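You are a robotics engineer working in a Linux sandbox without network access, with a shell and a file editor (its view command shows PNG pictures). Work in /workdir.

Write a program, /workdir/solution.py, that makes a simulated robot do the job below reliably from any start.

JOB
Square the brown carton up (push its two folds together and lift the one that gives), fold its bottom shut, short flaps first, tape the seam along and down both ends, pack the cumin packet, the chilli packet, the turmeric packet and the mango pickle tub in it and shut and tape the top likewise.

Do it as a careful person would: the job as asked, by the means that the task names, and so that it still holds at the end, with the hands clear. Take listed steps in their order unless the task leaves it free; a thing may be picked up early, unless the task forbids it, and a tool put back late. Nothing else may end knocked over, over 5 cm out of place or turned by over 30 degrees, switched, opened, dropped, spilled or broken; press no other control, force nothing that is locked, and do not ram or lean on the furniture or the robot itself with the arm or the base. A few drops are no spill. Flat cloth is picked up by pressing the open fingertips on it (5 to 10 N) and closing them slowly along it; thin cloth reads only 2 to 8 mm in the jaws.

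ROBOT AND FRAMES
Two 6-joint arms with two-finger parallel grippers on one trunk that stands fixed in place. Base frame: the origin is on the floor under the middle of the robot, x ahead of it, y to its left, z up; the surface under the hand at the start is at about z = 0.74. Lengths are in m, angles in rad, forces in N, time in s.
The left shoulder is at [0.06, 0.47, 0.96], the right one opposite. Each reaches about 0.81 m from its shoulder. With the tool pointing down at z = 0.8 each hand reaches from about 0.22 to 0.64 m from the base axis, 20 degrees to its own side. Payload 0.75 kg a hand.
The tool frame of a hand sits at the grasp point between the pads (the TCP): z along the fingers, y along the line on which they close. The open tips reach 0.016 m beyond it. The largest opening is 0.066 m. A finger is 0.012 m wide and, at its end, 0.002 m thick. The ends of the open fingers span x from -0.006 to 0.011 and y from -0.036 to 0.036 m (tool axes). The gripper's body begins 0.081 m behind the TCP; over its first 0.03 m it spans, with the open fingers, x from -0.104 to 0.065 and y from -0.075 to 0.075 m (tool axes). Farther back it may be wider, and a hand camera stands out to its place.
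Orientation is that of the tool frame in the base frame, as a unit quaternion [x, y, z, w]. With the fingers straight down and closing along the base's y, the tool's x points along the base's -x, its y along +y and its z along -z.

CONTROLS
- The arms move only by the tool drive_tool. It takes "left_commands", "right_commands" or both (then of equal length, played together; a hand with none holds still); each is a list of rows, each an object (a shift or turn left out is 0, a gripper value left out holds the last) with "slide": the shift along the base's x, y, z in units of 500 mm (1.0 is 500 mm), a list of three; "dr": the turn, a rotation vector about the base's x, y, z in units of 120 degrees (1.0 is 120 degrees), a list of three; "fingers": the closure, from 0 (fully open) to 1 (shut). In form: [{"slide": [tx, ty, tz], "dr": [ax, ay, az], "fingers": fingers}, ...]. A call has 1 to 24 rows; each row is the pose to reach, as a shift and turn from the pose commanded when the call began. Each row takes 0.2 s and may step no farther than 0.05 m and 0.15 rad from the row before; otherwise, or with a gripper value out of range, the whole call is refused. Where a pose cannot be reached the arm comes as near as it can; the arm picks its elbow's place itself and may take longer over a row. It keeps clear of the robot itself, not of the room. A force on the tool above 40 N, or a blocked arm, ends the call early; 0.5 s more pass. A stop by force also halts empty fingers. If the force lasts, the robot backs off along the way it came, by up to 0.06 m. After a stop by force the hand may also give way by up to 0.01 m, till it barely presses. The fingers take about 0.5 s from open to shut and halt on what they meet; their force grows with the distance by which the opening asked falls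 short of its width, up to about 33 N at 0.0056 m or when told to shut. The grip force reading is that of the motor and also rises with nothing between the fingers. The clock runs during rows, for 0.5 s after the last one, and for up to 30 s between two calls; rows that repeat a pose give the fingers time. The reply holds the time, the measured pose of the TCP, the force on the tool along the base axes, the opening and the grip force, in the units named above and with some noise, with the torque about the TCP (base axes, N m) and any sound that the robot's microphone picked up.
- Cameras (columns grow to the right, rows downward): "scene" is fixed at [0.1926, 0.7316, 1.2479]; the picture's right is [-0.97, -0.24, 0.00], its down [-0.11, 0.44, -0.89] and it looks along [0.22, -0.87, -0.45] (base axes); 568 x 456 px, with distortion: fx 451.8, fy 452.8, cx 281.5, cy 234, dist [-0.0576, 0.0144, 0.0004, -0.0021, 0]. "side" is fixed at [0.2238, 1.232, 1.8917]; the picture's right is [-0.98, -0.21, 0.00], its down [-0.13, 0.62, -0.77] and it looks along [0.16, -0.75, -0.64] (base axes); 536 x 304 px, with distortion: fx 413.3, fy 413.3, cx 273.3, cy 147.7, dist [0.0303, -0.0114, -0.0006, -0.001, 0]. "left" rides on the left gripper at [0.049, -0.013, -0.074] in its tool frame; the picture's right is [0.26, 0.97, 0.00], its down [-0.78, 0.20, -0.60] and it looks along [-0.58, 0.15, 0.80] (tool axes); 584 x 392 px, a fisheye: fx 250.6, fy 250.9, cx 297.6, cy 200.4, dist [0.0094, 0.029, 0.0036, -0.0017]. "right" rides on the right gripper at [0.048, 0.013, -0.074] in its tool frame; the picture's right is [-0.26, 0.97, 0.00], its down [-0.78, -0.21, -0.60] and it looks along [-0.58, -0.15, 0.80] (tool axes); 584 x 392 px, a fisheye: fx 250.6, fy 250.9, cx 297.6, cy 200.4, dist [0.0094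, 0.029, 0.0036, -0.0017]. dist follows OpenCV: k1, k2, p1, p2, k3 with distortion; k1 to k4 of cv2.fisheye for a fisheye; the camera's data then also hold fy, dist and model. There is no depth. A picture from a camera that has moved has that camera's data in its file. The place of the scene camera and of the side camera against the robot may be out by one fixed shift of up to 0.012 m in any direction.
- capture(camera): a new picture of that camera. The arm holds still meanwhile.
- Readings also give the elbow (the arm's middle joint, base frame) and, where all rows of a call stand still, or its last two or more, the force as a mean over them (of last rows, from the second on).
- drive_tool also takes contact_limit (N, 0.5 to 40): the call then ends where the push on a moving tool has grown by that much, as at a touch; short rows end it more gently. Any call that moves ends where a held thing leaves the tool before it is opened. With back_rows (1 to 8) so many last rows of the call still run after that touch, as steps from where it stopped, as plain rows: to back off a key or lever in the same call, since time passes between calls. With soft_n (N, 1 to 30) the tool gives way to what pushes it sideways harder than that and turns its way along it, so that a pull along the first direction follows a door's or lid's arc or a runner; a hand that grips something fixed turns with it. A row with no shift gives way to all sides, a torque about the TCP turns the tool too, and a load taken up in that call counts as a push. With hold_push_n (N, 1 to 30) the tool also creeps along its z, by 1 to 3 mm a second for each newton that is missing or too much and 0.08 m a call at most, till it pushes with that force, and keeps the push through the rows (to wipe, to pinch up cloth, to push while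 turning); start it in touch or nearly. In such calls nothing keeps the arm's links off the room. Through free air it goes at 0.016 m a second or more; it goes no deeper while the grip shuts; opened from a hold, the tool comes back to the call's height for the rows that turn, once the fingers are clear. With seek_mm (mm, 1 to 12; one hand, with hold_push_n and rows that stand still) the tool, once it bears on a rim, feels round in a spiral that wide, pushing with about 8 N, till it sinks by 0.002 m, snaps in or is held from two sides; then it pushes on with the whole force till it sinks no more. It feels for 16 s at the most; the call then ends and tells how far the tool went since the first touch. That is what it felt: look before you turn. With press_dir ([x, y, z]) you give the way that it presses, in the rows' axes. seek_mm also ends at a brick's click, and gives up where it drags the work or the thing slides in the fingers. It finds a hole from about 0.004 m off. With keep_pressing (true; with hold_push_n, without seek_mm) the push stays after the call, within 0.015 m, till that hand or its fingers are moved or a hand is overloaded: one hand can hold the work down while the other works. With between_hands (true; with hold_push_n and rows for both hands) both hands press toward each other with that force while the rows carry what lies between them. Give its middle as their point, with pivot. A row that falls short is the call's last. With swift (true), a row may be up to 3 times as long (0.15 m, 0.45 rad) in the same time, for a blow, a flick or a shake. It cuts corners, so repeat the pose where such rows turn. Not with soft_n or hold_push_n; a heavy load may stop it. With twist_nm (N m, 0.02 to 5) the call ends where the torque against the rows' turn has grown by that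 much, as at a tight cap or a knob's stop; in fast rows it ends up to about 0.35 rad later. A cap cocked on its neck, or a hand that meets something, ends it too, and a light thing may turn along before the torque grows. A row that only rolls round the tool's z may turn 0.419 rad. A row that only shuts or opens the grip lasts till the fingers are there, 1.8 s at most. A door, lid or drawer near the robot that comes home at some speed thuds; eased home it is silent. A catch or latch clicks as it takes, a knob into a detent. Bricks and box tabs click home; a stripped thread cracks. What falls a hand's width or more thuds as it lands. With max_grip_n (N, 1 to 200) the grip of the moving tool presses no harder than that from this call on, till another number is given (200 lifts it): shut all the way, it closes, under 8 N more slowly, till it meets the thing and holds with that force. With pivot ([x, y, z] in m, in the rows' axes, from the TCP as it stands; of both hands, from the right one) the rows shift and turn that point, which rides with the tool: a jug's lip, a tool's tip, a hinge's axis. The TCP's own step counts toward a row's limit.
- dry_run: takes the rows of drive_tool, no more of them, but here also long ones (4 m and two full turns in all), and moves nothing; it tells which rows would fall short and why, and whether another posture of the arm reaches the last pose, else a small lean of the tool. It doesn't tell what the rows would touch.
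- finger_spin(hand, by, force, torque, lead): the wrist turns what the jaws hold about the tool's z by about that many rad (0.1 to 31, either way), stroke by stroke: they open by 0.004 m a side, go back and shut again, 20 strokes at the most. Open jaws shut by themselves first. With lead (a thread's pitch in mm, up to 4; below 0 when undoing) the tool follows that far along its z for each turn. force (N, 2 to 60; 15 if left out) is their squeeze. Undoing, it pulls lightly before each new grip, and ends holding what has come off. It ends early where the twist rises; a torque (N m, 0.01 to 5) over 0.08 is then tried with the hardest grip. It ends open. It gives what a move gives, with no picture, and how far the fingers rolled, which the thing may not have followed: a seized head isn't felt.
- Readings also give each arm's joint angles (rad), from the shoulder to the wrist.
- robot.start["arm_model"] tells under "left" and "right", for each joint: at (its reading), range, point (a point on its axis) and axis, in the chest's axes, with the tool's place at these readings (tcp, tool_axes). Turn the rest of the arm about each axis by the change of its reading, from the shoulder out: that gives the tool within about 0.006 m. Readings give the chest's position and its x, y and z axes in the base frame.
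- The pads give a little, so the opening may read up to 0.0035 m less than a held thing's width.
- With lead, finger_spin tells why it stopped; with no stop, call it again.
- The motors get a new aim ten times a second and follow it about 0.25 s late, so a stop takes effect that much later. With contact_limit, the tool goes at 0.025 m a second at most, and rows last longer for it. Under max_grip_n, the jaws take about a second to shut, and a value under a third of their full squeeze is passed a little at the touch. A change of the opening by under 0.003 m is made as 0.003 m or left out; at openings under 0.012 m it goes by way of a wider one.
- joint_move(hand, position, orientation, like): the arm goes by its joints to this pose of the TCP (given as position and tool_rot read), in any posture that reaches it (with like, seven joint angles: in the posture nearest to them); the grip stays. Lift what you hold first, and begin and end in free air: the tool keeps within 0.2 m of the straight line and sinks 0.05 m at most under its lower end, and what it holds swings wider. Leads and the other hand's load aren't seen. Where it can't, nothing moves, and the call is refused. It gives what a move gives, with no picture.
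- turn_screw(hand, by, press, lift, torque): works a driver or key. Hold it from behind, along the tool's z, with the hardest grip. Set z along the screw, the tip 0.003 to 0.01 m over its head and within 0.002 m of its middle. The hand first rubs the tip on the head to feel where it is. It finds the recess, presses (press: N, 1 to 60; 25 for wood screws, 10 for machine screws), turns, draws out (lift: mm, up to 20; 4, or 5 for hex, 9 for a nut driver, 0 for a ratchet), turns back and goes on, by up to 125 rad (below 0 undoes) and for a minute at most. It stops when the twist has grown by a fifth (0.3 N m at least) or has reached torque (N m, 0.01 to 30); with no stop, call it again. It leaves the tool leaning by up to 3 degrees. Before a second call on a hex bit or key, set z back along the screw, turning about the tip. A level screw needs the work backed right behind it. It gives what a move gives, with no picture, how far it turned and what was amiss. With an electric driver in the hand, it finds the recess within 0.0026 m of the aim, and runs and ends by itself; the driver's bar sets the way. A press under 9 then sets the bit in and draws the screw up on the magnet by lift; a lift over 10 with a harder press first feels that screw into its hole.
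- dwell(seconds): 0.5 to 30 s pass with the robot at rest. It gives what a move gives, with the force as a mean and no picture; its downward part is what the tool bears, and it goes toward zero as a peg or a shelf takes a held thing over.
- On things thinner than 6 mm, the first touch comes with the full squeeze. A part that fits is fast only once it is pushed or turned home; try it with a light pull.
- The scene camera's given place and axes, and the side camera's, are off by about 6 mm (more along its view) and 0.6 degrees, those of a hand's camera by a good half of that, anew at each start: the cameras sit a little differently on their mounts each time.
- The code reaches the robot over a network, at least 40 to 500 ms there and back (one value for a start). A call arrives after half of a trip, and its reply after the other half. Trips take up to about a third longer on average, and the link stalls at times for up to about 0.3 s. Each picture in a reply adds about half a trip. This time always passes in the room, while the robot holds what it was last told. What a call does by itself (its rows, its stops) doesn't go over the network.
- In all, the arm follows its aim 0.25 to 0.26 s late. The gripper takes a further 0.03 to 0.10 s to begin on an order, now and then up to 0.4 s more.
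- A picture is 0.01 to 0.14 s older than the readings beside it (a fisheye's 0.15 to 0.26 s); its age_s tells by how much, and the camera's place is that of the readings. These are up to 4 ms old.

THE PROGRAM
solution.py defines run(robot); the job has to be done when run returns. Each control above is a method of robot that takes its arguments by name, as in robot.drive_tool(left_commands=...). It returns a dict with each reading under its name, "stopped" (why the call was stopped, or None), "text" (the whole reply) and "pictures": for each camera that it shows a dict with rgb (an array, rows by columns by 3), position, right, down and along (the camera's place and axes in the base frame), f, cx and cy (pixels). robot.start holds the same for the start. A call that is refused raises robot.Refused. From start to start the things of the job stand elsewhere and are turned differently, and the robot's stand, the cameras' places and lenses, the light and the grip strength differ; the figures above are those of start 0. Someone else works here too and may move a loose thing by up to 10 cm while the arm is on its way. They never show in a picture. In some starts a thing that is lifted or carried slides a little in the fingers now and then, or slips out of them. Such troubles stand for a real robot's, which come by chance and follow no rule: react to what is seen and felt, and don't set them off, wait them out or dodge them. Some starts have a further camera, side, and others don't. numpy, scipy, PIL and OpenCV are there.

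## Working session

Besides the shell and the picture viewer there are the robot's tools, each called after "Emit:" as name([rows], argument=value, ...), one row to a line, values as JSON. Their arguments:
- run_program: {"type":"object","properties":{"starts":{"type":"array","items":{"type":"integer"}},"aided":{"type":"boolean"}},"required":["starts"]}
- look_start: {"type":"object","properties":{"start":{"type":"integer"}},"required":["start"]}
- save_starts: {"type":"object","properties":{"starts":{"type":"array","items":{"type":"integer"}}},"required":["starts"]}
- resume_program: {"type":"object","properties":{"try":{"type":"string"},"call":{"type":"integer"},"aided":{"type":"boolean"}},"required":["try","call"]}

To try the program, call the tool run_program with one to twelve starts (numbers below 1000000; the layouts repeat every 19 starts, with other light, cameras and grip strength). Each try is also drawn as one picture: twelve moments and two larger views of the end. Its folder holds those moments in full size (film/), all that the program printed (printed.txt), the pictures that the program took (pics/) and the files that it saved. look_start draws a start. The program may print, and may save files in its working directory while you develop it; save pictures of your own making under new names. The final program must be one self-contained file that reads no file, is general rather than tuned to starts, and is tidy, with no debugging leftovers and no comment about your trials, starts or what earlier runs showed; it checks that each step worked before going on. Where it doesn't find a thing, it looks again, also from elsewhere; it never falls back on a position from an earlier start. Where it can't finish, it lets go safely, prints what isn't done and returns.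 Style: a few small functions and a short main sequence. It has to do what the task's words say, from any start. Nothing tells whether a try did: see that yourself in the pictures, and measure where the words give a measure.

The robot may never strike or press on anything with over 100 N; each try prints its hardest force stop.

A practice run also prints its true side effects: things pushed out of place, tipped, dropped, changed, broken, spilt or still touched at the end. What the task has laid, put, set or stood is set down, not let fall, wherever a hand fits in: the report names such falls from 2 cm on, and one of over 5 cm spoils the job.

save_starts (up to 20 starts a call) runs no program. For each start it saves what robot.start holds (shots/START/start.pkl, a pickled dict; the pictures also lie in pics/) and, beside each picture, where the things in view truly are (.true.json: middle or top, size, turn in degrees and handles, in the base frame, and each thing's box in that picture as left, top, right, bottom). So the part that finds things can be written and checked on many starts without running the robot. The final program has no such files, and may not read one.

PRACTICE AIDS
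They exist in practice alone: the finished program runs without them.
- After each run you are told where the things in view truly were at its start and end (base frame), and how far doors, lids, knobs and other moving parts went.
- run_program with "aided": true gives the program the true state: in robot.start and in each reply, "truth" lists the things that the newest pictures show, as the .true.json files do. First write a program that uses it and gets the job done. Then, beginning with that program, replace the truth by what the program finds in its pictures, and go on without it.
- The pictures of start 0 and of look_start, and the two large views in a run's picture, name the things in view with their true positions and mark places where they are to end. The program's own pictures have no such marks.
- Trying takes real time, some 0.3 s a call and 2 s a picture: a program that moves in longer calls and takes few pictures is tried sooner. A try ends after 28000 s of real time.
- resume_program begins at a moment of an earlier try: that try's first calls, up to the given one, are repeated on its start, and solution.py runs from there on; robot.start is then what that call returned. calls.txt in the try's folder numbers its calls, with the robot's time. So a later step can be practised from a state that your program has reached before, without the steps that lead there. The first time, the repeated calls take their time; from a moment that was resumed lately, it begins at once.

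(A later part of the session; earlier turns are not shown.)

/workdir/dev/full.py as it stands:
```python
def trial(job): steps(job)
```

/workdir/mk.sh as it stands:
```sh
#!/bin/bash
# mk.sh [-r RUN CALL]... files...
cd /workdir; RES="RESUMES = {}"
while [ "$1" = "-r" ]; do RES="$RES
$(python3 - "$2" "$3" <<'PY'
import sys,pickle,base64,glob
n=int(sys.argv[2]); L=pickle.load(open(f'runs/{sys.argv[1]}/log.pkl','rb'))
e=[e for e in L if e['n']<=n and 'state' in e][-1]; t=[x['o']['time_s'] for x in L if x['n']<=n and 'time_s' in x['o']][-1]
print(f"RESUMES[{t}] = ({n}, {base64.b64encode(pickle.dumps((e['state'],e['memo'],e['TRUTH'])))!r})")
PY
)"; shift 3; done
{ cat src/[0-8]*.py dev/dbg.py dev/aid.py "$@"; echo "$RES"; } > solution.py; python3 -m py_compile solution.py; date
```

View /workdir/tmp/m.png

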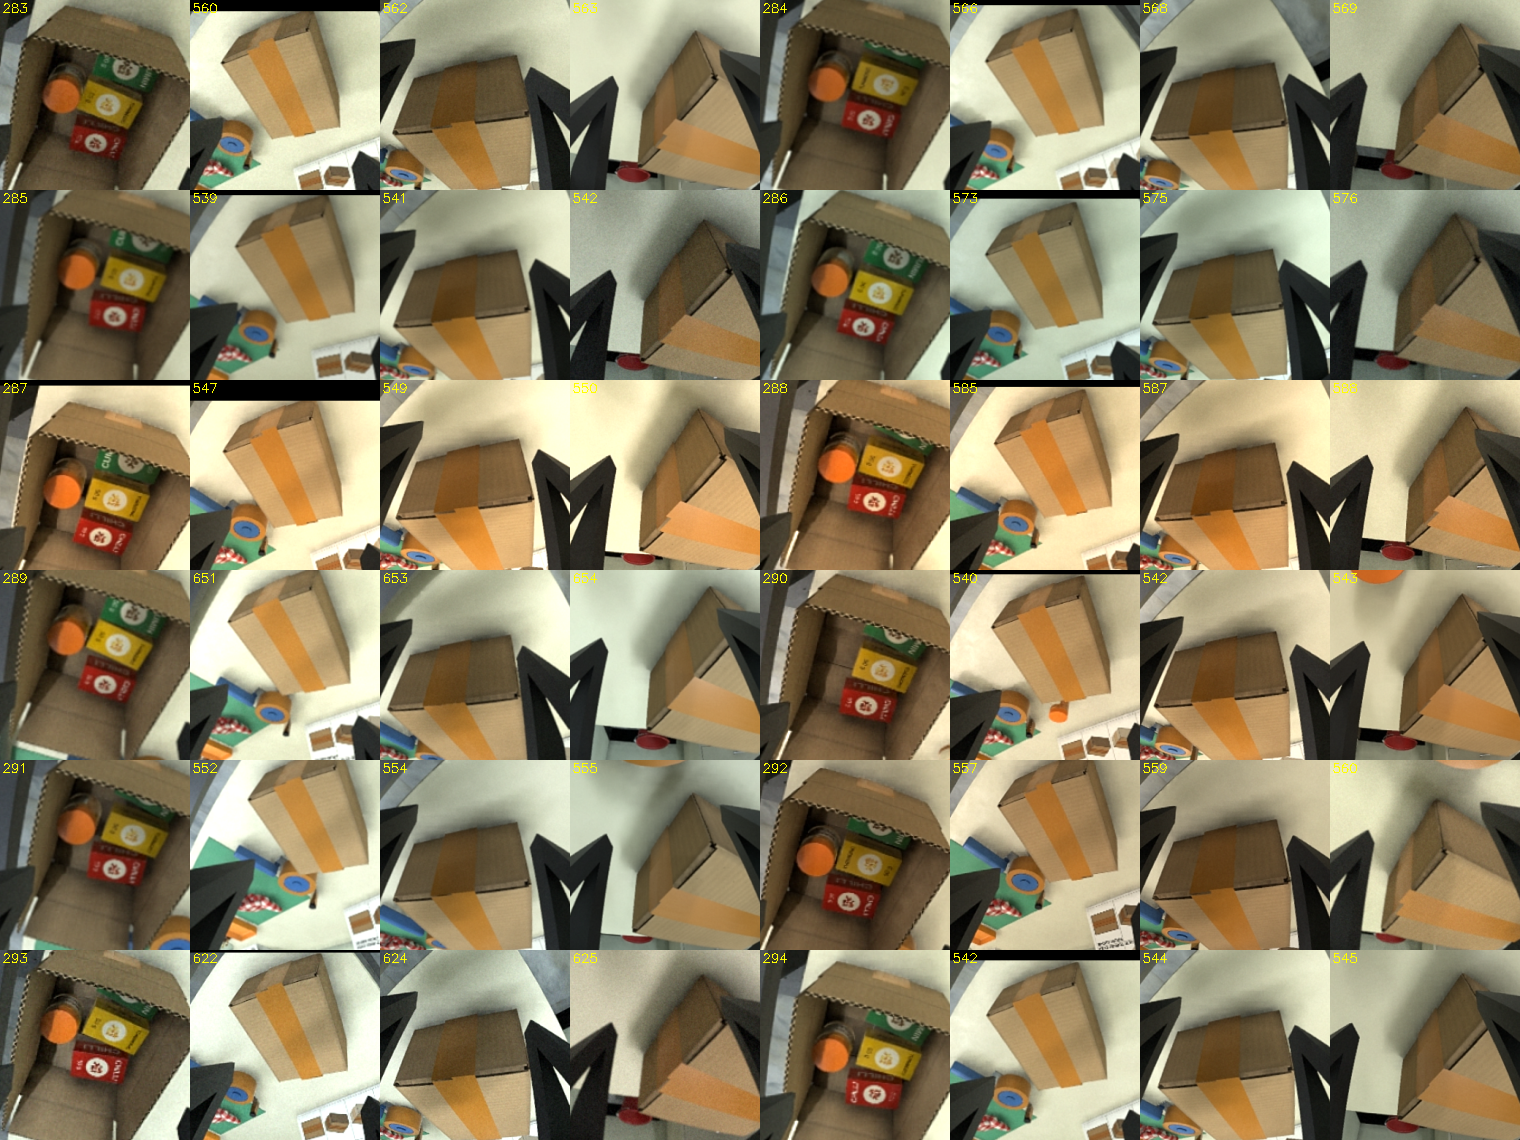

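```bash
cd /workdir; ./mk.sh dev/full.py >/dev/null; timeout 400 python3 dev/fake.py 3 2>&1 | tail -5; cat src/[0-8]*.py > solution.py; cp solution.py tmp/final.py; python3 dev/lint.py 130; diff solution.py tmp/clean_082.py; cp solution.py tmp/clean_083.py
```

```text
===== 5 fold the top shut 695s
===== 6 tape the top 805s
===== 7 put the tape gun back 930s
===== END 939s
end 939.2000000000027 calls 374 pics 110
long fit 26
long square_up 26
unused arg found outlines
1667 lines; [(120, 41), (130, 0), (135, 0), (140, 0)]
1471,1475c1471,1472
<     """Looks down into the carton: how far along the seam the thing lies, or nan if it doesn't show.
< 
<     The shaded sides of the packets look orange or yellow, so these tints count only where they are bright."""
<     floor = grid((-0.1, 0.1), (-0.074, 0.074), thing.levels[-1] + 0.0075, CELL)
<     points, dimmest = floor @ box.axes.T + box.middle, 55 if TINTS[thing.name][0][0] > 0.3 else 0
---
>     """Looks down into the carton: how far along the seam the thing lies, or nan if it doesn't show."""
>     floor = grid((-0.1, 0.1), (-0.07, 0.07), thing.levels[-1] + 0.0075, CELL)
1477c1474
<         seen = [floor[camera.sample(thing.outline(camera).vote * (camera.light > dimmest), points) > 0]
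---
>         seen = [floor[camera.sample(thing.outline(camera).vote, floor @ box.axes.T + box.middle) > 0]
```

Emit:
run_program(starts=[295,296,297,298,299,300,301,302,303,304,305,306])

```text
start 295: the program ran to its end; ended at 910 s after 497 calls; force stops 0; side effects: none; picture: runs/083_start295/film.png
truly, at the start (base frame, m): brown carton middle [0.331, 0.037, 0.742], turned -66.0 degrees; cumin packet middle [0.521, 0.132, 0.758], turned 41.0 degrees; brown carton inside top [0.29, 0.019, 0.818], turned -66.0 degrees; chilli packet middle [0.576, 0.023, 0.758], turned -92.0 degrees; turmeric packet middle [0.603, -0.073, 0.758], turned -81.0 degrees; mango pickle tub middle [0.62, -0.196, 0.774], turned -1.0 degrees; brown carton left wall middle [0.319, 0.064, 0.748], turned to 2.0 degrees (shut 90.0, open 0.0); brown carton left top flap middle [0.397, 0.099, 0.748], turned to 0.0 degrees (shut 90.0, open 0.0); brown carton back bottom flap middle [0.311, -0.136, 0.751], turned to 0.0 degrees (shut 90.0, open 0.0); brown carton right bottom flap middle [0.327, -0.162, 0.744], turned to -0.0 degrees (shut 90.0, open 0.0); brown carton front top flap middle [0.412, 0.073, 0.742], turned to 0.0 degrees (shut 90.0, open 0.0); brown carton left bottom flap middle [0.241, 0.03, 0.748], turned to 0.0 degrees (shut 90.0, open 0.0); brown carton back wall middle [0.392, -0.1, 0.751], turned to 178.0 degrees (shut 90.0, open 0.0); blue tape gun middle [0.414, -0.259, 0.769], turned -2.0 degrees; brown carton front bottom flap middle [0.25, 0.001, 0.742], turned to 0.0 degrees (shut 90.0, open 0.0); brown carton back top flap middle [0.473, -0.064, 0.751], turned to 0.0 degrees (shut 90.0, open 0.0)
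truly, at the end (base frame, m): brown carton middle [0.359, -0.06, 0.792], turned 158.0 degrees; cumin packet middle [0.424, -0.034, 0.765], turned -26.0 degrees; brown carton inside top [0.388, 0.011, 0.748], turned 158.0 degrees; chilli packet middle [0.301, 0.015, 0.765], turned 159.0 degrees; turmeric packet middle [0.365, -0.014, 0.763], turned 157.0 degrees; mango pickle tub middle [0.405, 0.054, 0.777], turned 45.0 degrees; blue tape gun middle [0.415, -0.258, 0.769], turned -5.0 degrees; brown carton right top flap middle [0.323, 0.039, 0.839], turned to 90.0 degrees (shut 90.0, open 0.0); brown carton back top flap middle [0.399, 0.048, 0.843], turned to 90.3 degrees (shut 90.0, open 0.0); brown carton front top flap middle [0.373, -0.025, 0.843], turned to 90.3 degrees (shut 90.0, open 0.0); brown carton right wall middle [0.287, 0.053, 0.792], turned to 88.4 degrees (shut 90.0, open 0.0); brown carton back wall middle [0.414, 0.084, 0.792], turned to 91.6 degrees (shut 90.0, open 0.0); brown carton left top flap middle [0.449, -0.015, 0.839], turned to 90.0 degrees (shut 90.0, open 0.0); brown carton right bottom flap middle [0.323, 0.039, 0.745], turned to 89.7 degrees (shut 90.0, open 0.0); brown carton back bottom flap middle [0.399, 0.048, 0.742], turned to 90.0 degrees (shut 90.0, open 0.0); duster middle [0.483, -0.534, 0.76], its own corners [[0.441, -0.571, 0.744], [0.397, -0.514, 0.756], [0.572, -0.511, 0.744], [0.546, -0.57, 0.745]], 24% lying open
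truly, parts that move: brown carton left wall turns from 90 (shut) to 0 (open) degrees: 2 at the start, 2 to 135 on the way, 88.4 at the end; brown carton left top flap turns from 90 (shut) to 0 (open) degrees: 0 at the start, 0 to 130.2 on the way, 90 at the end; brown carton back bottom flap turns from 90 (shut) to 0 (open) degrees: 0 at the start, -1.1 to 90.3 on the way, 90 at the end; brown carton right bottom flap turns from 90 (shut) to 0 (open) degrees: -0 at the start, -0 to 130.5 on the way, 89.7 at the end; brown carton front top flap turns from 90 (shut) to 0 (open) degrees: 0 at the start, -1.3 to 90.3 on the way, 90.3 at the end; brown carton left bottom flap turns from 90 (shut) to 0 (open) degrees: 0 at the start, 0 to 130.9 on the way, 89.7 at the end; brown carton back wall turns from 90 (shut) to 0 (open) degrees: 178 at the start, 45 to 178 on the way, 91.6 at the end; brown carton front bottom flap turns from 90 (shut) to 0 (open) degrees: 0 at the start, -1.2 to 90.3 on the way, 90 at the end

start 296: the program ran to its end; ended at 974 s after 498 calls; force stops 0; side effects: none; picture: runs/083_start296/film.png
truly, at the start (base frame, m): brown carton middle [0.385, 0.07, 0.742], turned -90.0 degrees; cumin packet middle [0.626, 0.131, 0.758], turned -165.0 degrees; brown carton inside top [0.34, 0.07, 0.818], turned -90.0 degrees; chilli packet middle [0.585, 0.037, 0.758], turned -89.0 degrees; turmeric packet middle [0.564, -0.051, 0.758], turned 167.0 degrees; mango pickle tub middle [0.626, -0.159, 0.774], turned 100.0 degrees; brown carton back bottom flap middle [0.296, -0.08, 0.751], turned to 0.0 degrees (shut 90.0, open 0.0); brown carton back wall middle [0.385, -0.08, 0.751], turned to 178.0 degrees (shut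 90.0, open 0.0); brown carton left wall middle [0.385, 0.1, 0.748], turned to 2.0 degrees (shut 90.0, open 0.0); brown carton left bottom flap middle [0.3, 0.1, 0.748], turned to 0.0 degrees (shut 90.0, open 0.0); brown carton left top flap middle [0.47, 0.1, 0.748], turned to 0.0 degrees (shut 90.0, open 0.0); brown carton back top flap middle [0.474, -0.08, 0.751], turned to 0.0 degrees (shut 90.0, open 0.0); brown carton front bottom flap middle [0.296, 0.07, 0.742], turned to 0.0 degrees (shut 90.0, open 0.0); brown carton front top flap middle [0.474, 0.07, 0.742], turned to 0.0 degrees (shut 90.0, open 0.0); blue tape gun middle [0.419, -0.267, 0.769], turned 0.0 degrees
truly, at the end (base frame, m): brown carton middle [0.362, -0.065, 0.792], turned 157.0 degrees; cumin packet middle [0.428, -0.04, 0.765], turned 158.0 degrees; brown carton inside top [0.391, 0.005, 0.748], turned 157.0 degrees; chilli packet middle [0.305, 0.008, 0.765], turned 160.0 degrees; turmeric packet middle [0.372, -0.02, 0.761], turned -21.0 degrees; mango pickle tub middle [0.409, 0.051, 0.777], turned 134.0 degrees; blue tape gun middle [0.419, -0.27, 0.769], turned 2.0 degrees; brown carton right top flap middle [0.327, 0.034, 0.839], turned to 90.0 degrees (shut 90.0, open 0.0); brown carton back top flap middle [0.403, 0.042, 0.843], turned to 90.3 degrees (shut 90.0, open 0.0); brown carton front top flap middle [0.376, -0.03, 0.843], turned to 90.3 degrees (shut 90.0, open 0.0); brown carton right wall middle [0.291, 0.048, 0.792], turned to 88.7 degrees (shut 90.0, open 0.0); brown carton back wall middle [0.418, 0.078, 0.792], turned to 91.3 degrees (shut 90.0, open 0.0); brown carton left top flap middle [0.453, -0.021, 0.839], turned to 90.0 degrees (shut 90.0, open 0.0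); duster middle [0.483, -0.534, 0.76], its own corners [[0.441, -0.571, 0.744], [0.398, -0.513, 0.756], [0.572, -0.51, 0.744], [0.546, -0.57, 0.745]], 24% lying open; brown carton back bottom flap middle [0.403, 0.042, 0.742], turned to 90.0 degrees (shut 90.0, open 0.0); brown carton front bottom flap middle [0.376, -0.03, 0.742], turned to 90.0 degrees (shut 90.0, open 0.0)
truly, parts that move: brown carton back bottom flap turns from 90 (shut) to 0 (open) degrees: 0 at the start, -0.8 to 90.3 on the way, 90 at the end; brown carton back wall turns from 90 (shut) to 0 (open) degrees: 178 at the start, 45 to 178 on the way, 91.3 at the end; brown carton left wall turns from 90 (shut) to 0 (open) degrees: 2 at the start, 2 to 135 on the way, 88.7 at the end; brown carton left bottom flap turns from 90 (shut) to 0 (open) degrees: 0 at the start, 0 to 131.7 on the way, 89.7 at the end; brown carton left top flap turns from 90 (shut) to 0 (open) degrees: 0 at the start, 0 to 132.6 on the way, 90 at the end; brown carton back top flap turns from 90 (shut) to 0 (open) degrees: 0 at the start, -0.6 to 90.3 on the way, 90.3 at the end; brown carton front bottom flap turns from 90 (shut) to 0 (open) degrees: 0 at the start, -0.8 to 90.3 on the way, 90 at the end; brown carton front top flap turns from 90 (shut) to 0 (open) degrees: 0 at the start, -1.5 to 90.3 on the way, 90.3 at the end
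pack the cumin packet: the cumin packet is not where it was

start 297: the program ran to its end; ended at 1007 s after 545 calls; force stops 0; side effects: none; picture: runs/083_start297/film.png
truly, at the start (base frame, m): cumin packet middle [0.631, 0.126, 0.758], turned 126.0 degrees; brown carton inside top [0.36, 0.067, 0.818], turned -85.0 degrees; chilli packet middle [0.585, 0.037, 0.758], turned -89.0 degrees; turmeric packet middle [0.624, -0.052, 0.758], turned -122.0 degrees; mango pickle tub middle [0.59, -0.147, 0.774], turned -133.0 degrees; mister bottle middle [0.34, -0.788, 0.81], turned -90.0 degrees; mister pump middle [0.359, -0.935, 0.817], turned -90.0 degrees; mister board middle [0.325, -0.85, 0.786], turned -90.0 degrees; orange tray middle [0.535, -0.85, 0.757], turned -90.0 degrees; brown carton left wall middle [0.402, 0.101, 0.748], turned to 2.0 degrees (shut 90.0, open 0.0); brown carton left bottom flap middle [0.318, 0.094, 0.748], turned to 0.0 degrees (shut 90.0, open 0.0); brown carton left top flap middle [0.487, 0.108, 0.748], turned to 0.0 degrees (shut 90.0, open 0.0); brown carton front bottom flap middle [0.316, 0.063, 0.742], turned to 0.0 degrees (shut 90.0, open 0.0); duster middle [0.483, -0.534, 0.76], its own corners [[0.441, -0.571, 0.744], [0.397, -0.514, 0.756], [0.572, -0.511, 0.744], [0.546, -0.57, 0.745]], 24% lying open; brown carton front top flap middle [0.493, 0.078, 0.742], turned to 0.0 degrees (shut 90.0, open 0.0); coriander pot middle [0.435, -1.025, 0.767], turned 90.0 degrees
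truly, at the end (base frame, m): brown carton middle [0.361, -0.06, 0.792], turned 155.0 degrees; cumin packet middle [0.455, -0.048, 0.765], turned -24.0 degrees; brown carton inside top [0.393, 0.01, 0.748], turned 155.0 degrees; chilli packet middle [0.337, 0.001, 0.765], turned 156.0 degrees; turmeric packet middle [0.396, -0.025, 0.764], turned 156.0 degrees; mango pickle tub middle [0.415, 0.054, 0.777], turned -99.0 degrees; blue tape gun middle [0.422, -0.271, 0.769], turned -3.0 degrees; brown carton right top flap middle [0.33, 0.039, 0.839], turned to 90.0 degrees (shut 90.0, open 0.0); brown carton back top flap middle [0.408, 0.046, 0.843], turned to 90.3 degrees (shut 90.0, open 0.0); brown carton front top flap middle [0.377, -0.025, 0.843], turned to 90.2 degrees (shut 90.0, open 0.0); brown carton right wall middle [0.296, 0.055, 0.792], turned to 89.5 degrees (shut 90.0, open 0.0); brown carton back wall middle [0.424, 0.081, 0.792], turned to 90.5 degrees (shut 90.0, open 0.0); brown carton left top flap middle [0.455, -0.018, 0.839], turned to 90.0 degrees (shut 90.0, open 0.0); brown carton left wall middle [0.49, -0.034, 0.792], turned to 89.5 degrees (shut 90.0, open 0.0); brown carton back bottom flap middle [0.408, 0.046, 0.742], turned to 90.0 degrees (shut 90.0, open 0.0); duster middle [0.483, -0.534, 0.76], its own corners [[0.441, -0.571, 0.744], [0.397, -0.514, 0.756], [0.572, -0.511, 0.744], [0.546, -0.57, 0.745]], 24% lying open
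truly, parts that move: brown carton left wall turns from 90 (shut) to 0 (open) degrees: 2 at the start, 2 to 135 on the way, 89.5 at the end; brown carton left bottom flap turns from 90 (shut) to 0 (open) degrees: 0 at the start, 0 to 128.8 on the way, 89.7 at the end; brown carton left top flap turns from 90 (shut) to 0 (open) degrees: 0 at the start, -1.1 to 132.4 on the way, 90 at the end; brown carton front bottom flap turns from 90 (shut) to 0 (open) degrees: 0 at the start, -1.3 to 90.3 on the way, 90 at the end; brown carton front top flap turns from 90 (shut) to 0 (open) degrees: 0 at the start, -1.2 to 90.3 on the way, 90.2 at the end; brown carton back bottom flap turns from 90 (shut) to 0 (open) degrees: 0 at the start, -1 to 90.3 on the way, 90 at the end; brown carton right bottom flap turns from 90 (shut) to 0 (open) degrees: -0 at the start, -0 to 131.5 on the way, 89.7 at the end; brown carton back wall turns from 90 (shut) to 0 (open) degrees: 178 at the start, 45 to 178 on the way, 90.5 at the end
pack the turmeric packet: stopped in row 4 (left hand): the held thing left the tool; the commanded pose is now the measured one

start 298: the program ran to its end; ended at 900 s after 476 calls; force stops 0; side effects: none; picture: runs/083_start298/film.png
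truly, at the start (base frame, m): brown carton middle [0.385, 0.12, 0.742], turned -90.0 degrees; cumin packet middle [0.608, 0.201, 0.758], turned 178.0 degrees; brown carton inside top [0.34, 0.12, 0.818], turned -90.0 degrees; chilli packet middle [0.585, 0.087, 0.758], turned -89.0 degrees; turmeric packet middle [0.554, -0.008, 0.758], turned -170.0 degrees; mango pickle tub middle [0.586, -0.104, 0.774], turned -104.0 degrees; mister bottle middle [0.34, -0.738, 0.81], turned -90.0 degrees; brown carton left wall middle [0.385, 0.15, 0.748], turned to 2.0 degrees (shut 90.0, open 0.0); brown carton left bottom flap middle [0.3, 0.15, 0.748], turned to 0.0 degrees (shut 90.0, open 0.0); brown carton left top flap middle [0.47, 0.15, 0.748], turned to 0.0 degrees (shut 90.0, open 0.0); brown carton front bottom flap middle [0.296, 0.12, 0.742], turned to 0.0 degrees (shut 90.0, open 0.0); mister pump middle [0.359, -0.885, 0.817], turned -90.0 degrees; brown carton front top flap middle [0.474, 0.12, 0.742], turned to 0.0 degrees (shut 90.0, open 0.0); mister board middle [0.325, -0.8, 0.786], turned -90.0 degrees; brown carton back wall middle [0.385, -0.03, 0.751], turned to 178.0 degrees (shut 90.0, open 0.0); brown carton back bottom flap middle [0.296, -0.03, 0.751], turned to 0.0 degrees (shut 90.0, open 0.0)
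truly, at the end (base frame, m): brown carton middle [0.37, -0.064, 0.792], turned 158.0 degrees; cumin packet middle [0.437, -0.036, 0.765], turned 160.0 degrees; brown carton inside top [0.398, 0.007, 0.748], turned 158.0 degrees; chilli packet middle [0.31, 0.009, 0.765], turned 160.0 degrees; turmeric packet middle [0.376, -0.018, 0.763], turned 160.0 degrees; mango pickle tub middle [0.412, 0.053, 0.777], turned -64.0 degrees; blue tape gun middle [0.42, -0.222, 0.769], turned 1.0 degrees; brown carton right top flap middle [0.333, 0.035, 0.839], turned to 90.0 degrees (shut 90.0, open 0.0); brown carton back top flap middle [0.409, 0.045, 0.843], turned to 90.3 degrees (shut 90.0, open 0.0); brown carton front top flap middle [0.384, -0.029, 0.843], turned to 90.3 degrees (shut 90.0, open 0.0); brown carton right wall middle [0.297, 0.048, 0.792], turned to 88.3 degrees (shut 90.0, open 0.0); brown carton back wall middle [0.423, 0.08, 0.792], turned to 91.7 degrees (shut 90.0, open 0.0); duster middle [0.483, -0.484, 0.76], its own corners [[0.441, -0.521, 0.744], [0.397, -0.464, 0.756], [0.572, -0.461, 0.744], [0.546, -0.52, 0.745]], 24% lying open; brown carton left top flap middle [0.46, -0.019, 0.839], turned to 90.0 degrees (shut 90.0, open 0.0); brown carton back bottom flap middle [0.409, 0.045, 0.742], turned to 90.0 degrees (shut 90.0, open 0.0); brown carton front bottom flap middle [0.384, -0.029, 0.742], turned to 90.0 degrees (shut 90.0, open 0.0)
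truly, parts that move: brown carton left wall turns from 90 (shut) to 0 (open) degrees: 2 at the start, 2 to 135 on the way, 88.3 at the end; brown carton left bottom flap turns from 90 (shut) to 0 (open) degrees: 0 at the start, 0 to 132.2 on the way, 89.7 at the end; brown carton left top flap turns from 90 (shut) to 0 (open) degrees: 0 at the start, 0 to 130.4 on the way, 90 at the end; brown carton front bottom flap turns from 90 (shut) to 0 (open) degrees: 0 at the start, -1 to 90.3 on the way, 90 at the end; brown carton front top flap turns from 90 (shut) to 0 (open) degrees: 0 at the start, -1.2 to 90.3 on the way, 90.3 at the end; brown carton back wall turns from 90 (shut) to 0 (open) degrees: 178 at the start, 45 to 178 on the way, 91.7 at the end; brown carton back bottom flap turns from 90 (shut) to 0 (open) degrees: 0 at the start, -0.6 to 90.3 on the way, 90 at the end; brown carton right wall turns from 90 (shut) to 0 (open) degrees: 2 at the start, 2 to 92.4 on the way, 88.3 at the end

start 299: the program ran to its end; ended at 970 s after 535 calls; force stops 0; side effects: none; picture: runs/083_start299/film.png
truly, at the start (base frame, m): brown carton middle [0.403, 0.074, 0.742], turned -113.0 degrees; cumin packet middle [0.624, 0.15, 0.758], turned 123.0 degrees; brown carton inside top [0.362, 0.091, 0.818], turned -113.0 degrees; chilli packet middle [0.619, 0.048, 0.758], turned -79.0 degrees; turmeric packet middle [0.607, -0.046, 0.758], turned -80.0 degrees; mango pickle tub middle [0.623, -0.123, 0.774], turned -177.0 degrees; mister bottle middle [0.34, -0.788, 0.81], turned -90.0 degrees; brown carton left bottom flap middle [0.336, 0.135, 0.748], turned to 0.0 degrees (shut 90.0, open 0.0); brown carton front bottom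 flap middle [0.321, 0.108, 0.742], turned to 0.0 degrees (shut 90.0, open 0.0); mister board middle [0.325, -0.85, 0.786], turned -90.0 degrees; mister pump middle [0.359, -0.935, 0.817], turned -90.0 degrees; brown carton left wall middle [0.415, 0.101, 0.748], turned to 2.0 degrees (shut 90.0, open 0.0); duster middle [0.483, -0.534, 0.76], its own corners [[0.441, -0.571, 0.744], [0.397, -0.514, 0.756], [0.572, -0.511, 0.744], [0.546, -0.57, 0.745]], 24% lying open; brown carton back bottom flap middle [0.263, -0.03, 0.751], turned to 0.0 degrees (shut 90.0, open 0.0); brown carton left top flap middle [0.493, 0.068, 0.748], turned to 0.0 degrees (shut 90.0, open 0.0); brown carton front top flap middle [0.485, 0.039, 0.742], turned to 0.0 degrees (shut 90.0, open 0.0)
truly, at the end (base frame, m): brown carton middle [0.364, -0.059, 0.792], turned 158.0 degrees; cumin packet middle [0.427, -0.032, 0.765], turned -24.0 degrees; brown carton inside top [0.393, 0.012, 0.748], turned 158.0 degrees; chilli packet middle [0.306, 0.014, 0.765], turned 161.0 degrees; turmeric packet middle [0.37, -0.013, 0.763], turned 158.0 degrees; mango pickle tub middle [0.405, 0.059, 0.777], turned -140.0 degrees; brown carton right top flap middle [0.328, 0.04, 0.839], turned to 90.0 degrees (shut 90.0, open 0.0); brown carton back top flap middle [0.404, 0.05, 0.843], turned to 90.3 degrees (shut 90.0, open 0.0); brown carton back wall middle [0.418, 0.085, 0.792], turned to 91.7 degrees (shut 90.0, open 0.0); brown carton front top flap middle [0.378, -0.024, 0.843], turned to 90.2 degrees (shut 90.0, open 0.0); brown carton right wall middle [0.292, 0.053, 0.792], turned to 88.3 degrees (shut 90.0, open 0.0); blue tape gun middle [0.498, -0.245, 0.769], turned -11.0 degrees; brown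 carton left top flap middle [0.454, -0.014, 0.839], turned to 90.0 degrees (shut 90.0, open 0.0); duster middle [0.483, -0.534, 0.76], its own corners [[0.441, -0.571, 0.744], [0.397, -0.514, 0.756], [0.572, -0.511, 0.744], [0.546, -0.57, 0.745]], 24% lying open; brown carton back bottom flap middle [0.404, 0.05, 0.742], turned to 90.0 degrees (shut 90.0, open 0.0); brown carton left wall middle [0.49, -0.027, 0.792], turned to 88.3 degrees (shut 90.0, open 0.0)
truly, parts that move: brown carton left bottom flap turns from 90 (shut) to 0 (open) degrees: 0 at the start, 0 to 128.1 on the way, 89.7 at the end; brown carton front bottom flap turns from 90 (shut) to 0 (open) degrees: 0 at the start, -1.6 to 90.3 on the way, 90 at the end; brown carton left wall turns from 90 (shut) to 0 (open) degrees: 2 at the start, 2 to 135 on the way, 88.3 at the end; brown carton back bottom flap turns from 90 (shut) to 0 (open) degrees: 0 at the start, -0.9 to 90.3 on the way, 90 at the end; brown carton left top flap turns from 90 (shut) to 0 (open) degrees: 0 at the start, -1.5 to 127.3 on the way, 90 at the end; brown carton front top flap turns from 90 (shut) to 0 (open) degrees: 0 at the start, -1.6 to 90.3 on the way, 90.2 at the end; brown carton back wall turns from 90 (shut) to 0 (open) degrees: 178 at the start, 45 to 178 on the way, 91.7 at the end; brown carton back top flap turns from 90 (shut) to 0 (open) degrees: 0 at the start, -0.7 to 90.3 on the way, 90.3 at the end
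pack the cumin packet: the cumin packet is not where it was

start 300: the program ran to its end; ended at 1078 s after 507 calls; force stops 0; side effects: none; picture: runs/083_start300/film.png
truly, at the start (base frame, m): brown carton middle [0.385, 0.07, 0.742], turned -90.0 degrees; cumin packet middle [0.559, 0.14, 0.758], turned 179.0 degrees; brown carton inside top [0.34, 0.07, 0.818], turned -90.0 degrees; chilli packet middle [0.585, 0.037, 0.758], turned -89.0 degrees; turmeric packet middle [0.606, -0.046, 0.758], turned 90.0 degrees; mango pickle tub middle [0.642, -0.193, 0.774], turned 93.0 degrees; brown carton left wall middle [0.385, 0.1, 0.748], turned to 2.0 degrees (shut 90.0, open 0.0); mister bottle middle [0.34, -0.788, 0.81], turned -90.0 degrees; brown carton left bottom flap middle [0.3, 0.1, 0.748], turned to 0.0 degrees (shut 90.0, open 0.0); brown carton left top flap middle [0.47, 0.1, 0.748], turned to 0.0 degrees (shut 90.0, open 0.0); brown carton front bottom flap middle [0.296, 0.07, 0.742], turned to 0.0 degrees (shut 90.0, open 0.0); brown carton front top flap middle [0.474, 0.07, 0.742], turned to 0.0 degrees (shut 90.0, open 0.0); mister pump middle [0.359, -0.935, 0.817], turned -90.0 degrees; mister board middle [0.325, -0.85, 0.786], turned -90.0 degrees; duster middle [0.483, -0.534, 0.76], its own corners [[0.441, -0.571, 0.744], [0.397, -0.514, 0.756], [0.572, -0.511, 0.744], [0.546, -0.57, 0.745]], 24% lying open; brown carton back wall middle [0.385, -0.08, 0.751], turned to 178.0 degrees (shut 90.0, open 0.0)
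truly, at the end (base frame, m): brown carton middle [0.369, -0.059, 0.792], turned 158.0 degrees; cumin packet middle [0.46, -0.042, 0.765], turned 157.0 degrees; brown carton inside top [0.398, 0.012, 0.748], turned 158.0 degrees; chilli packet middle [0.335, 0.006, 0.765], turned 161.0 degrees; turmeric packet middle [0.393, -0.021, 0.763], turned -22.0 degrees; mango pickle tub middle [0.412, 0.057, 0.777], turned 131.0 degrees; blue tape gun middle [0.415, -0.269, 0.769], turned -2.0 degrees; brown carton right top flap middle [0.333, 0.04, 0.839], turned to 90.0 degrees (shut 90.0, open 0.0); brown carton back top flap middle [0.409, 0.049, 0.843], turned to 90.3 degrees (shut 90.0, open 0.0); brown carton front top flap middle [0.384, -0.024, 0.843], turned to 90.3 degrees (shut 90.0, open 0.0); brown carton right wall middle [0.297, 0.053, 0.792], turned to 88.2 degrees (shut 90.0, open 0.0); brown carton back wall middle [0.423, 0.085, 0.792], turned to 91.8 degrees (shut 90.0, open 0.0); brown carton left top flap middle [0.459, -0.014, 0.839], turned to 90.0 degrees (shut 90.0, open 0.0); brown carton right bottom flap middle [0.333, 0.04, 0.745], turned to 89.7 degrees (shut 90.0, open 0.0); duster middle [0.483, -0.534, 0.76], its own corners [[0.441, -0.571, 0.744], [0.397, -0.514, 0.756], [0.572, -0.511, 0.744], [0.546, -0.57, 0.745]], 24% lying open; brown carton back bottom flap middle [0.409, 0.049, 0.742], turned to 90.0 degrees (shut 90.0, open 0.0)
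truly, parts that move: brown carton left wall turns from 90 (shut) to 0 (open) degrees: 2 at the start, 2 to 135 on the way, 88.2 at the end; brown carton left bottom flap turns from 90 (shut) to 0 (open) degrees: 0 at the start, 0 to 130.9 on the way, 89.7 at the end; brown carton left top flap turns from 90 (shut) to 0 (open) degrees: 0 at the start, 0 to 132.3 on the way, 90 at the end; brown carton front bottom flap turns from 90 (shut) to 0 (open) degrees: 0 at the start, -1.6 to 90.3 on the way, 90 at the end; brown carton front top flap turns from 90 (shut) to 0 (open) degrees: 0 at the start, -1.6 to 90.3 on the way, 90.3 at the end; brown carton back wall turns from 90 (shut) to 0 (open) degrees: 178 at the start, 45 to 178 on the way, 91.8 at the end; brown carton back bottom flap turns from 90 (shut) to 0 (open) degrees: 0 at the start, -0.6 to 90.3 on the way, 90 at the end; brown carton right bottom flap turns from 90 (shut) to 0 (open) degrees: -0 at the start, -0 to 131.5 on the way, 89.7 at the end

start 301: the program ran to its end; ended at 910 s after 534 calls; force stops 0; side effects: none; picture: runs/083_start301/film.png
truly, at the start (base frame, m): brown carton middle [0.39, 0.09, 0.742], turned -90.0 degrees; cumin packet middle [0.644, 0.117, 0.758], turned 78.0 degrees; brown carton inside top [0.345, 0.09, 0.818], turned -90.0 degrees; chilli packet middle [0.585, 0.037, 0.758], turned -89.0 degrees; turmeric packet middle [0.607, -0.037, 0.758], turned 98.0 degrees; mango pickle tub middle [0.651, -0.18, 0.774], turned 16.0 degrees; brown carton back bottom flap middle [0.302, -0.06, 0.751], turned to 0.0 degrees (shut 90.0, open 0.0); brown carton back wall middle [0.391, -0.06, 0.751], turned to 178.0 degrees (shut 90.0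, open 0.0); brown carton right bottom flap middle [0.306, -0.09, 0.744], turned to -0.0 degrees (shut 90.0, open 0.0); brown carton right wall middle [0.391, -0.09, 0.744], turned to 2.0 degrees (shut 90.0, open 0.0); brown carton left wall middle [0.389, 0.12, 0.748], turned to 2.0 degrees (shut 90.0, open 0.0); brown carton left bottom flap middle [0.304, 0.12, 0.748], turned to 0.0 degrees (shut 90.0, open 0.0); brown carton back top flap middle [0.479, -0.059, 0.751], turned to 0.0 degrees (shut 90.0, open 0.0); brown carton right top flap middle [0.476, -0.089, 0.744], turned to -0.0 degrees (shut 90.0, open 0.0); blue tape gun middle [0.43, -0.256, 0.769], turned -7.0 degrees; brown carton left top flap middle [0.474, 0.121, 0.748], turned to 0.0 degrees (shut 90.0, open 0.0)
truly, at the end (base frame, m): brown carton middle [0.359, -0.07, 0.792], turned 157.0 degrees; cumin packet middle [0.423, -0.045, 0.765], turned -27.0 degrees; brown carton inside top [0.389, 0.0, 0.748], turned 157.0 degrees; chilli packet middle [0.302, 0.003, 0.765], turned 159.0 degrees; turmeric packet middle [0.364, -0.024, 0.763], turned -23.0 degrees; mango pickle tub middle [0.403, 0.047, 0.777], turned 61.0 degrees; blue tape gun middle [0.433, -0.255, 0.769], turned -7.0 degrees; brown carton front top flap middle [0.374, -0.035, 0.843], turned to 90.3 degrees (shut 90.0, open 0.0); brown carton right top flap middle [0.324, 0.029, 0.839], turned to 90.0 degrees (shut 90.0, open 0.0); brown carton back top flap middle [0.399, 0.038, 0.843], turned to 90.3 degrees (shut 90.0, open 0.0); brown carton back wall middle [0.414, 0.073, 0.792], turned to 91.9 degrees (shut 90.0, open 0.0); brown carton right wall middle [0.288, 0.043, 0.792], turned to 88.1 degrees (shut 90.0, open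 0.0); brown carton left top flap middle [0.449, -0.026, 0.839], turned to 90.0 degrees (shut 90.0, open 0.0); brown carton right bottom flap middle [0.324, 0.029, 0.745], turned to 89.7 degrees (shut 90.0, open 0.0); brown carton left wall middle [0.485, -0.04, 0.792], turned to 88.1 degrees (shut 90.0, open 0.0); brown carton front bottom flap middle [0.374, -0.035, 0.742], turned to 90.0 degrees (shut 90.0, open 0.0)
truly, parts that move: brown carton back bottom flap turns from 90 (shut) to 0 (open) degrees: 0 at the start, -0.8 to 90.3 on the way, 90 at the end; brown carton back wall turns from 90 (shut) to 0 (open) degrees: 178 at the start, 45 to 178 on the way, 91.9 at the end; brown carton right bottom flap turns from 90 (shut) to 0 (open) degrees: -0 at the start, -0 to 133.1 on the way, 89.7 at the end; brown carton right wall turns from 90 (shut) to 0 (open) degrees: 2 at the start, 2 to 135 on the way, 88.1 at the end; brown carton left wall turns from 90 (shut) to 0 (open) degrees: 2 at the start, 2 to 135 on the way, 88.1 at the end; brown carton left bottom flap turns from 90 (shut) to 0 (open) degrees: 0 at the start, 0 to 131.2 on the way, 89.7 at the end; brown carton back top flap turns from 90 (shut) to 0 (open) degrees: 0 at the start, -1.5 to 90.3 on the way, 90.3 at the end; brown carton right top flap turns from 90 (shut) to 0 (open) degrees: -0 at the start, -0 to 132.2 on the way, 90 at the end
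pack the cumin packet: the cumin packet is not where it was
pack the cumin packet: the cumin packet was missed

start 302: the program ran to its end; ended at 1209 s after 563 calls; force stops 0; side effects: none; picture: runs/083_start302/film.png
truly, at the start (base frame, m): brown carton middle [0.385, 0.07, 0.742], turned -90.0 degrees; cumin packet middle [0.606, 0.12, 0.758], turned 168.0 degrees; brown carton inside top [0.34, 0.07, 0.818], turned -90.0 degrees; chilli packet middle [0.585, 0.037, 0.758], turned -89.0 degrees; turmeric packet middle [0.585, -0.047, 0.758], turned -93.0 degrees; mango pickle tub middle [0.641, -0.127, 0.774], turned -22.0 degrees; brown carton back bottom flap middle [0.296, -0.08, 0.751], turned to 0.0 degrees (shut 90.0, open 0.0); brown carton right bottom flap middle [0.3, -0.11, 0.744], turned to -0.0 degrees (shut 90.0, open 0.0); brown carton back wall middle [0.385, -0.08, 0.751], turned to 178.0 degrees (shut 90.0, open 0.0); brown carton right wall middle [0.385, -0.11, 0.744], turned to 2.0 degrees (shut 90.0, open 0.0); blue tape gun middle [0.419, -0.267, 0.769], turned 0.0 degrees; brown carton back top flap middle [0.474, -0.08, 0.751], turned to 0.0 degrees (shut 90.0, open 0.0); brown carton front bottom flap middle [0.296, 0.07, 0.742], turned to 0.0 degrees (shut 90.0, open 0.0); brown carton left bottom flap middle [0.3, 0.1, 0.748], turned to 0.0 degrees (shut 90.0, open 0.0); brown carton left wall middle [0.385, 0.1, 0.748], turned to 2.0 degrees (shut 90.0, open 0.0); brown carton front top flap middle [0.474, 0.07, 0.742], turned to 0.0 degrees (shut 90.0, open 0.0)
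truly, at the end (base frame, m): brown carton middle [0.374, -0.064, 0.792], turned 157.0 degrees; cumin packet middle [0.438, -0.041, 0.765], turned 157.0 degrees; brown carton inside top [0.405, 0.006, 0.748], turned 157.0 degrees; chilli packet middle [0.316, 0.01, 0.765], turned 159.0 degrees; turmeric packet middle [0.383, -0.013, 0.763], turned 156.0 degrees; mango pickle tub middle [0.418, 0.051, 0.777], turned 17.0 degrees; blue tape gun middle [0.422, -0.269, 0.769], turned -2.0 degrees; brown carton right top flap middle [0.339, 0.036, 0.839], turned to 90.0 degrees (shut 90.0, open 0.0); brown carton front top flap middle [0.389, -0.029, 0.843], turned to 90.2 degrees (shut 90.0, open 0.0); brown carton back top flap middle [0.414, 0.044, 0.843], turned to 90.3 degrees (shut 90.0, open 0.0); brown carton right wall middle [0.303, 0.05, 0.792], turned to 87.4 degrees (shut 90.0, open 0.0); brown carton back wall middle [0.429, 0.079, 0.792], turned to 92.6 degrees (shut 90.0, open 0.0); brown carton left top flap middle [0.464, -0.021, 0.839], turned to 90.0 degrees (shut 90.0, open 0.0); brown carton right bottom flap middle [0.339, 0.036, 0.745], turned to 89.7 degrees (shut 90.0, open 0.0); brown carton front bottom flap middle [0.389, -0.029, 0.742], turned to 90.0 degrees (shut 90.0, open 0.0); brown carton back bottom flap middle [0.414, 0.044, 0.742], turned to 90.0 degrees (shut 90.0, open 0.0)
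truly, parts that move: brown carton back bottom flap turns from 90 (shut) to 0 (open) degrees: 0 at the start, -0.7 to 90.3 on the way, 90 at the end; brown carton right bottom flap turns from 90 (shut) to 0 (open) degrees: -0 at the start, -0 to 131.4 on the way, 89.7 at the end; brown carton back wall turns from 90 (shut) to 0 (open) degrees: 178 at the start, 45 to 178 on the way, 92.6 at the end; brown carton right wall turns from 90 (shut) to 0 (open) degrees: 2 at the start, 2 to 135 on the way, 87.4 at the end; brown carton back top flap turns from 90 (shut) to 0 (open) degrees: 0 at the start, -1.4 to 90.3 on the way, 90.3 at the end; brown carton front bottom flap turns from 90 (shut) to 0 (open) degrees: 0 at the start, -0.4 to 90.3 on the way, 90 at the end; brown carton left bottom flap turns from 90 (shut) to 0 (open) degrees: 0 at the start, 0 to 131.8 on the way, 89.7 at the end; brown carton left wall turns from 90 (shut) to 0 (open) degrees: 2 at the start, 2 to 135 on the way, 87.4 at the end

start 303: the program ran to its end; ended at 1052 s after 540 calls; force stops 0; side effects: none; picture: runs/083_start303/film.png
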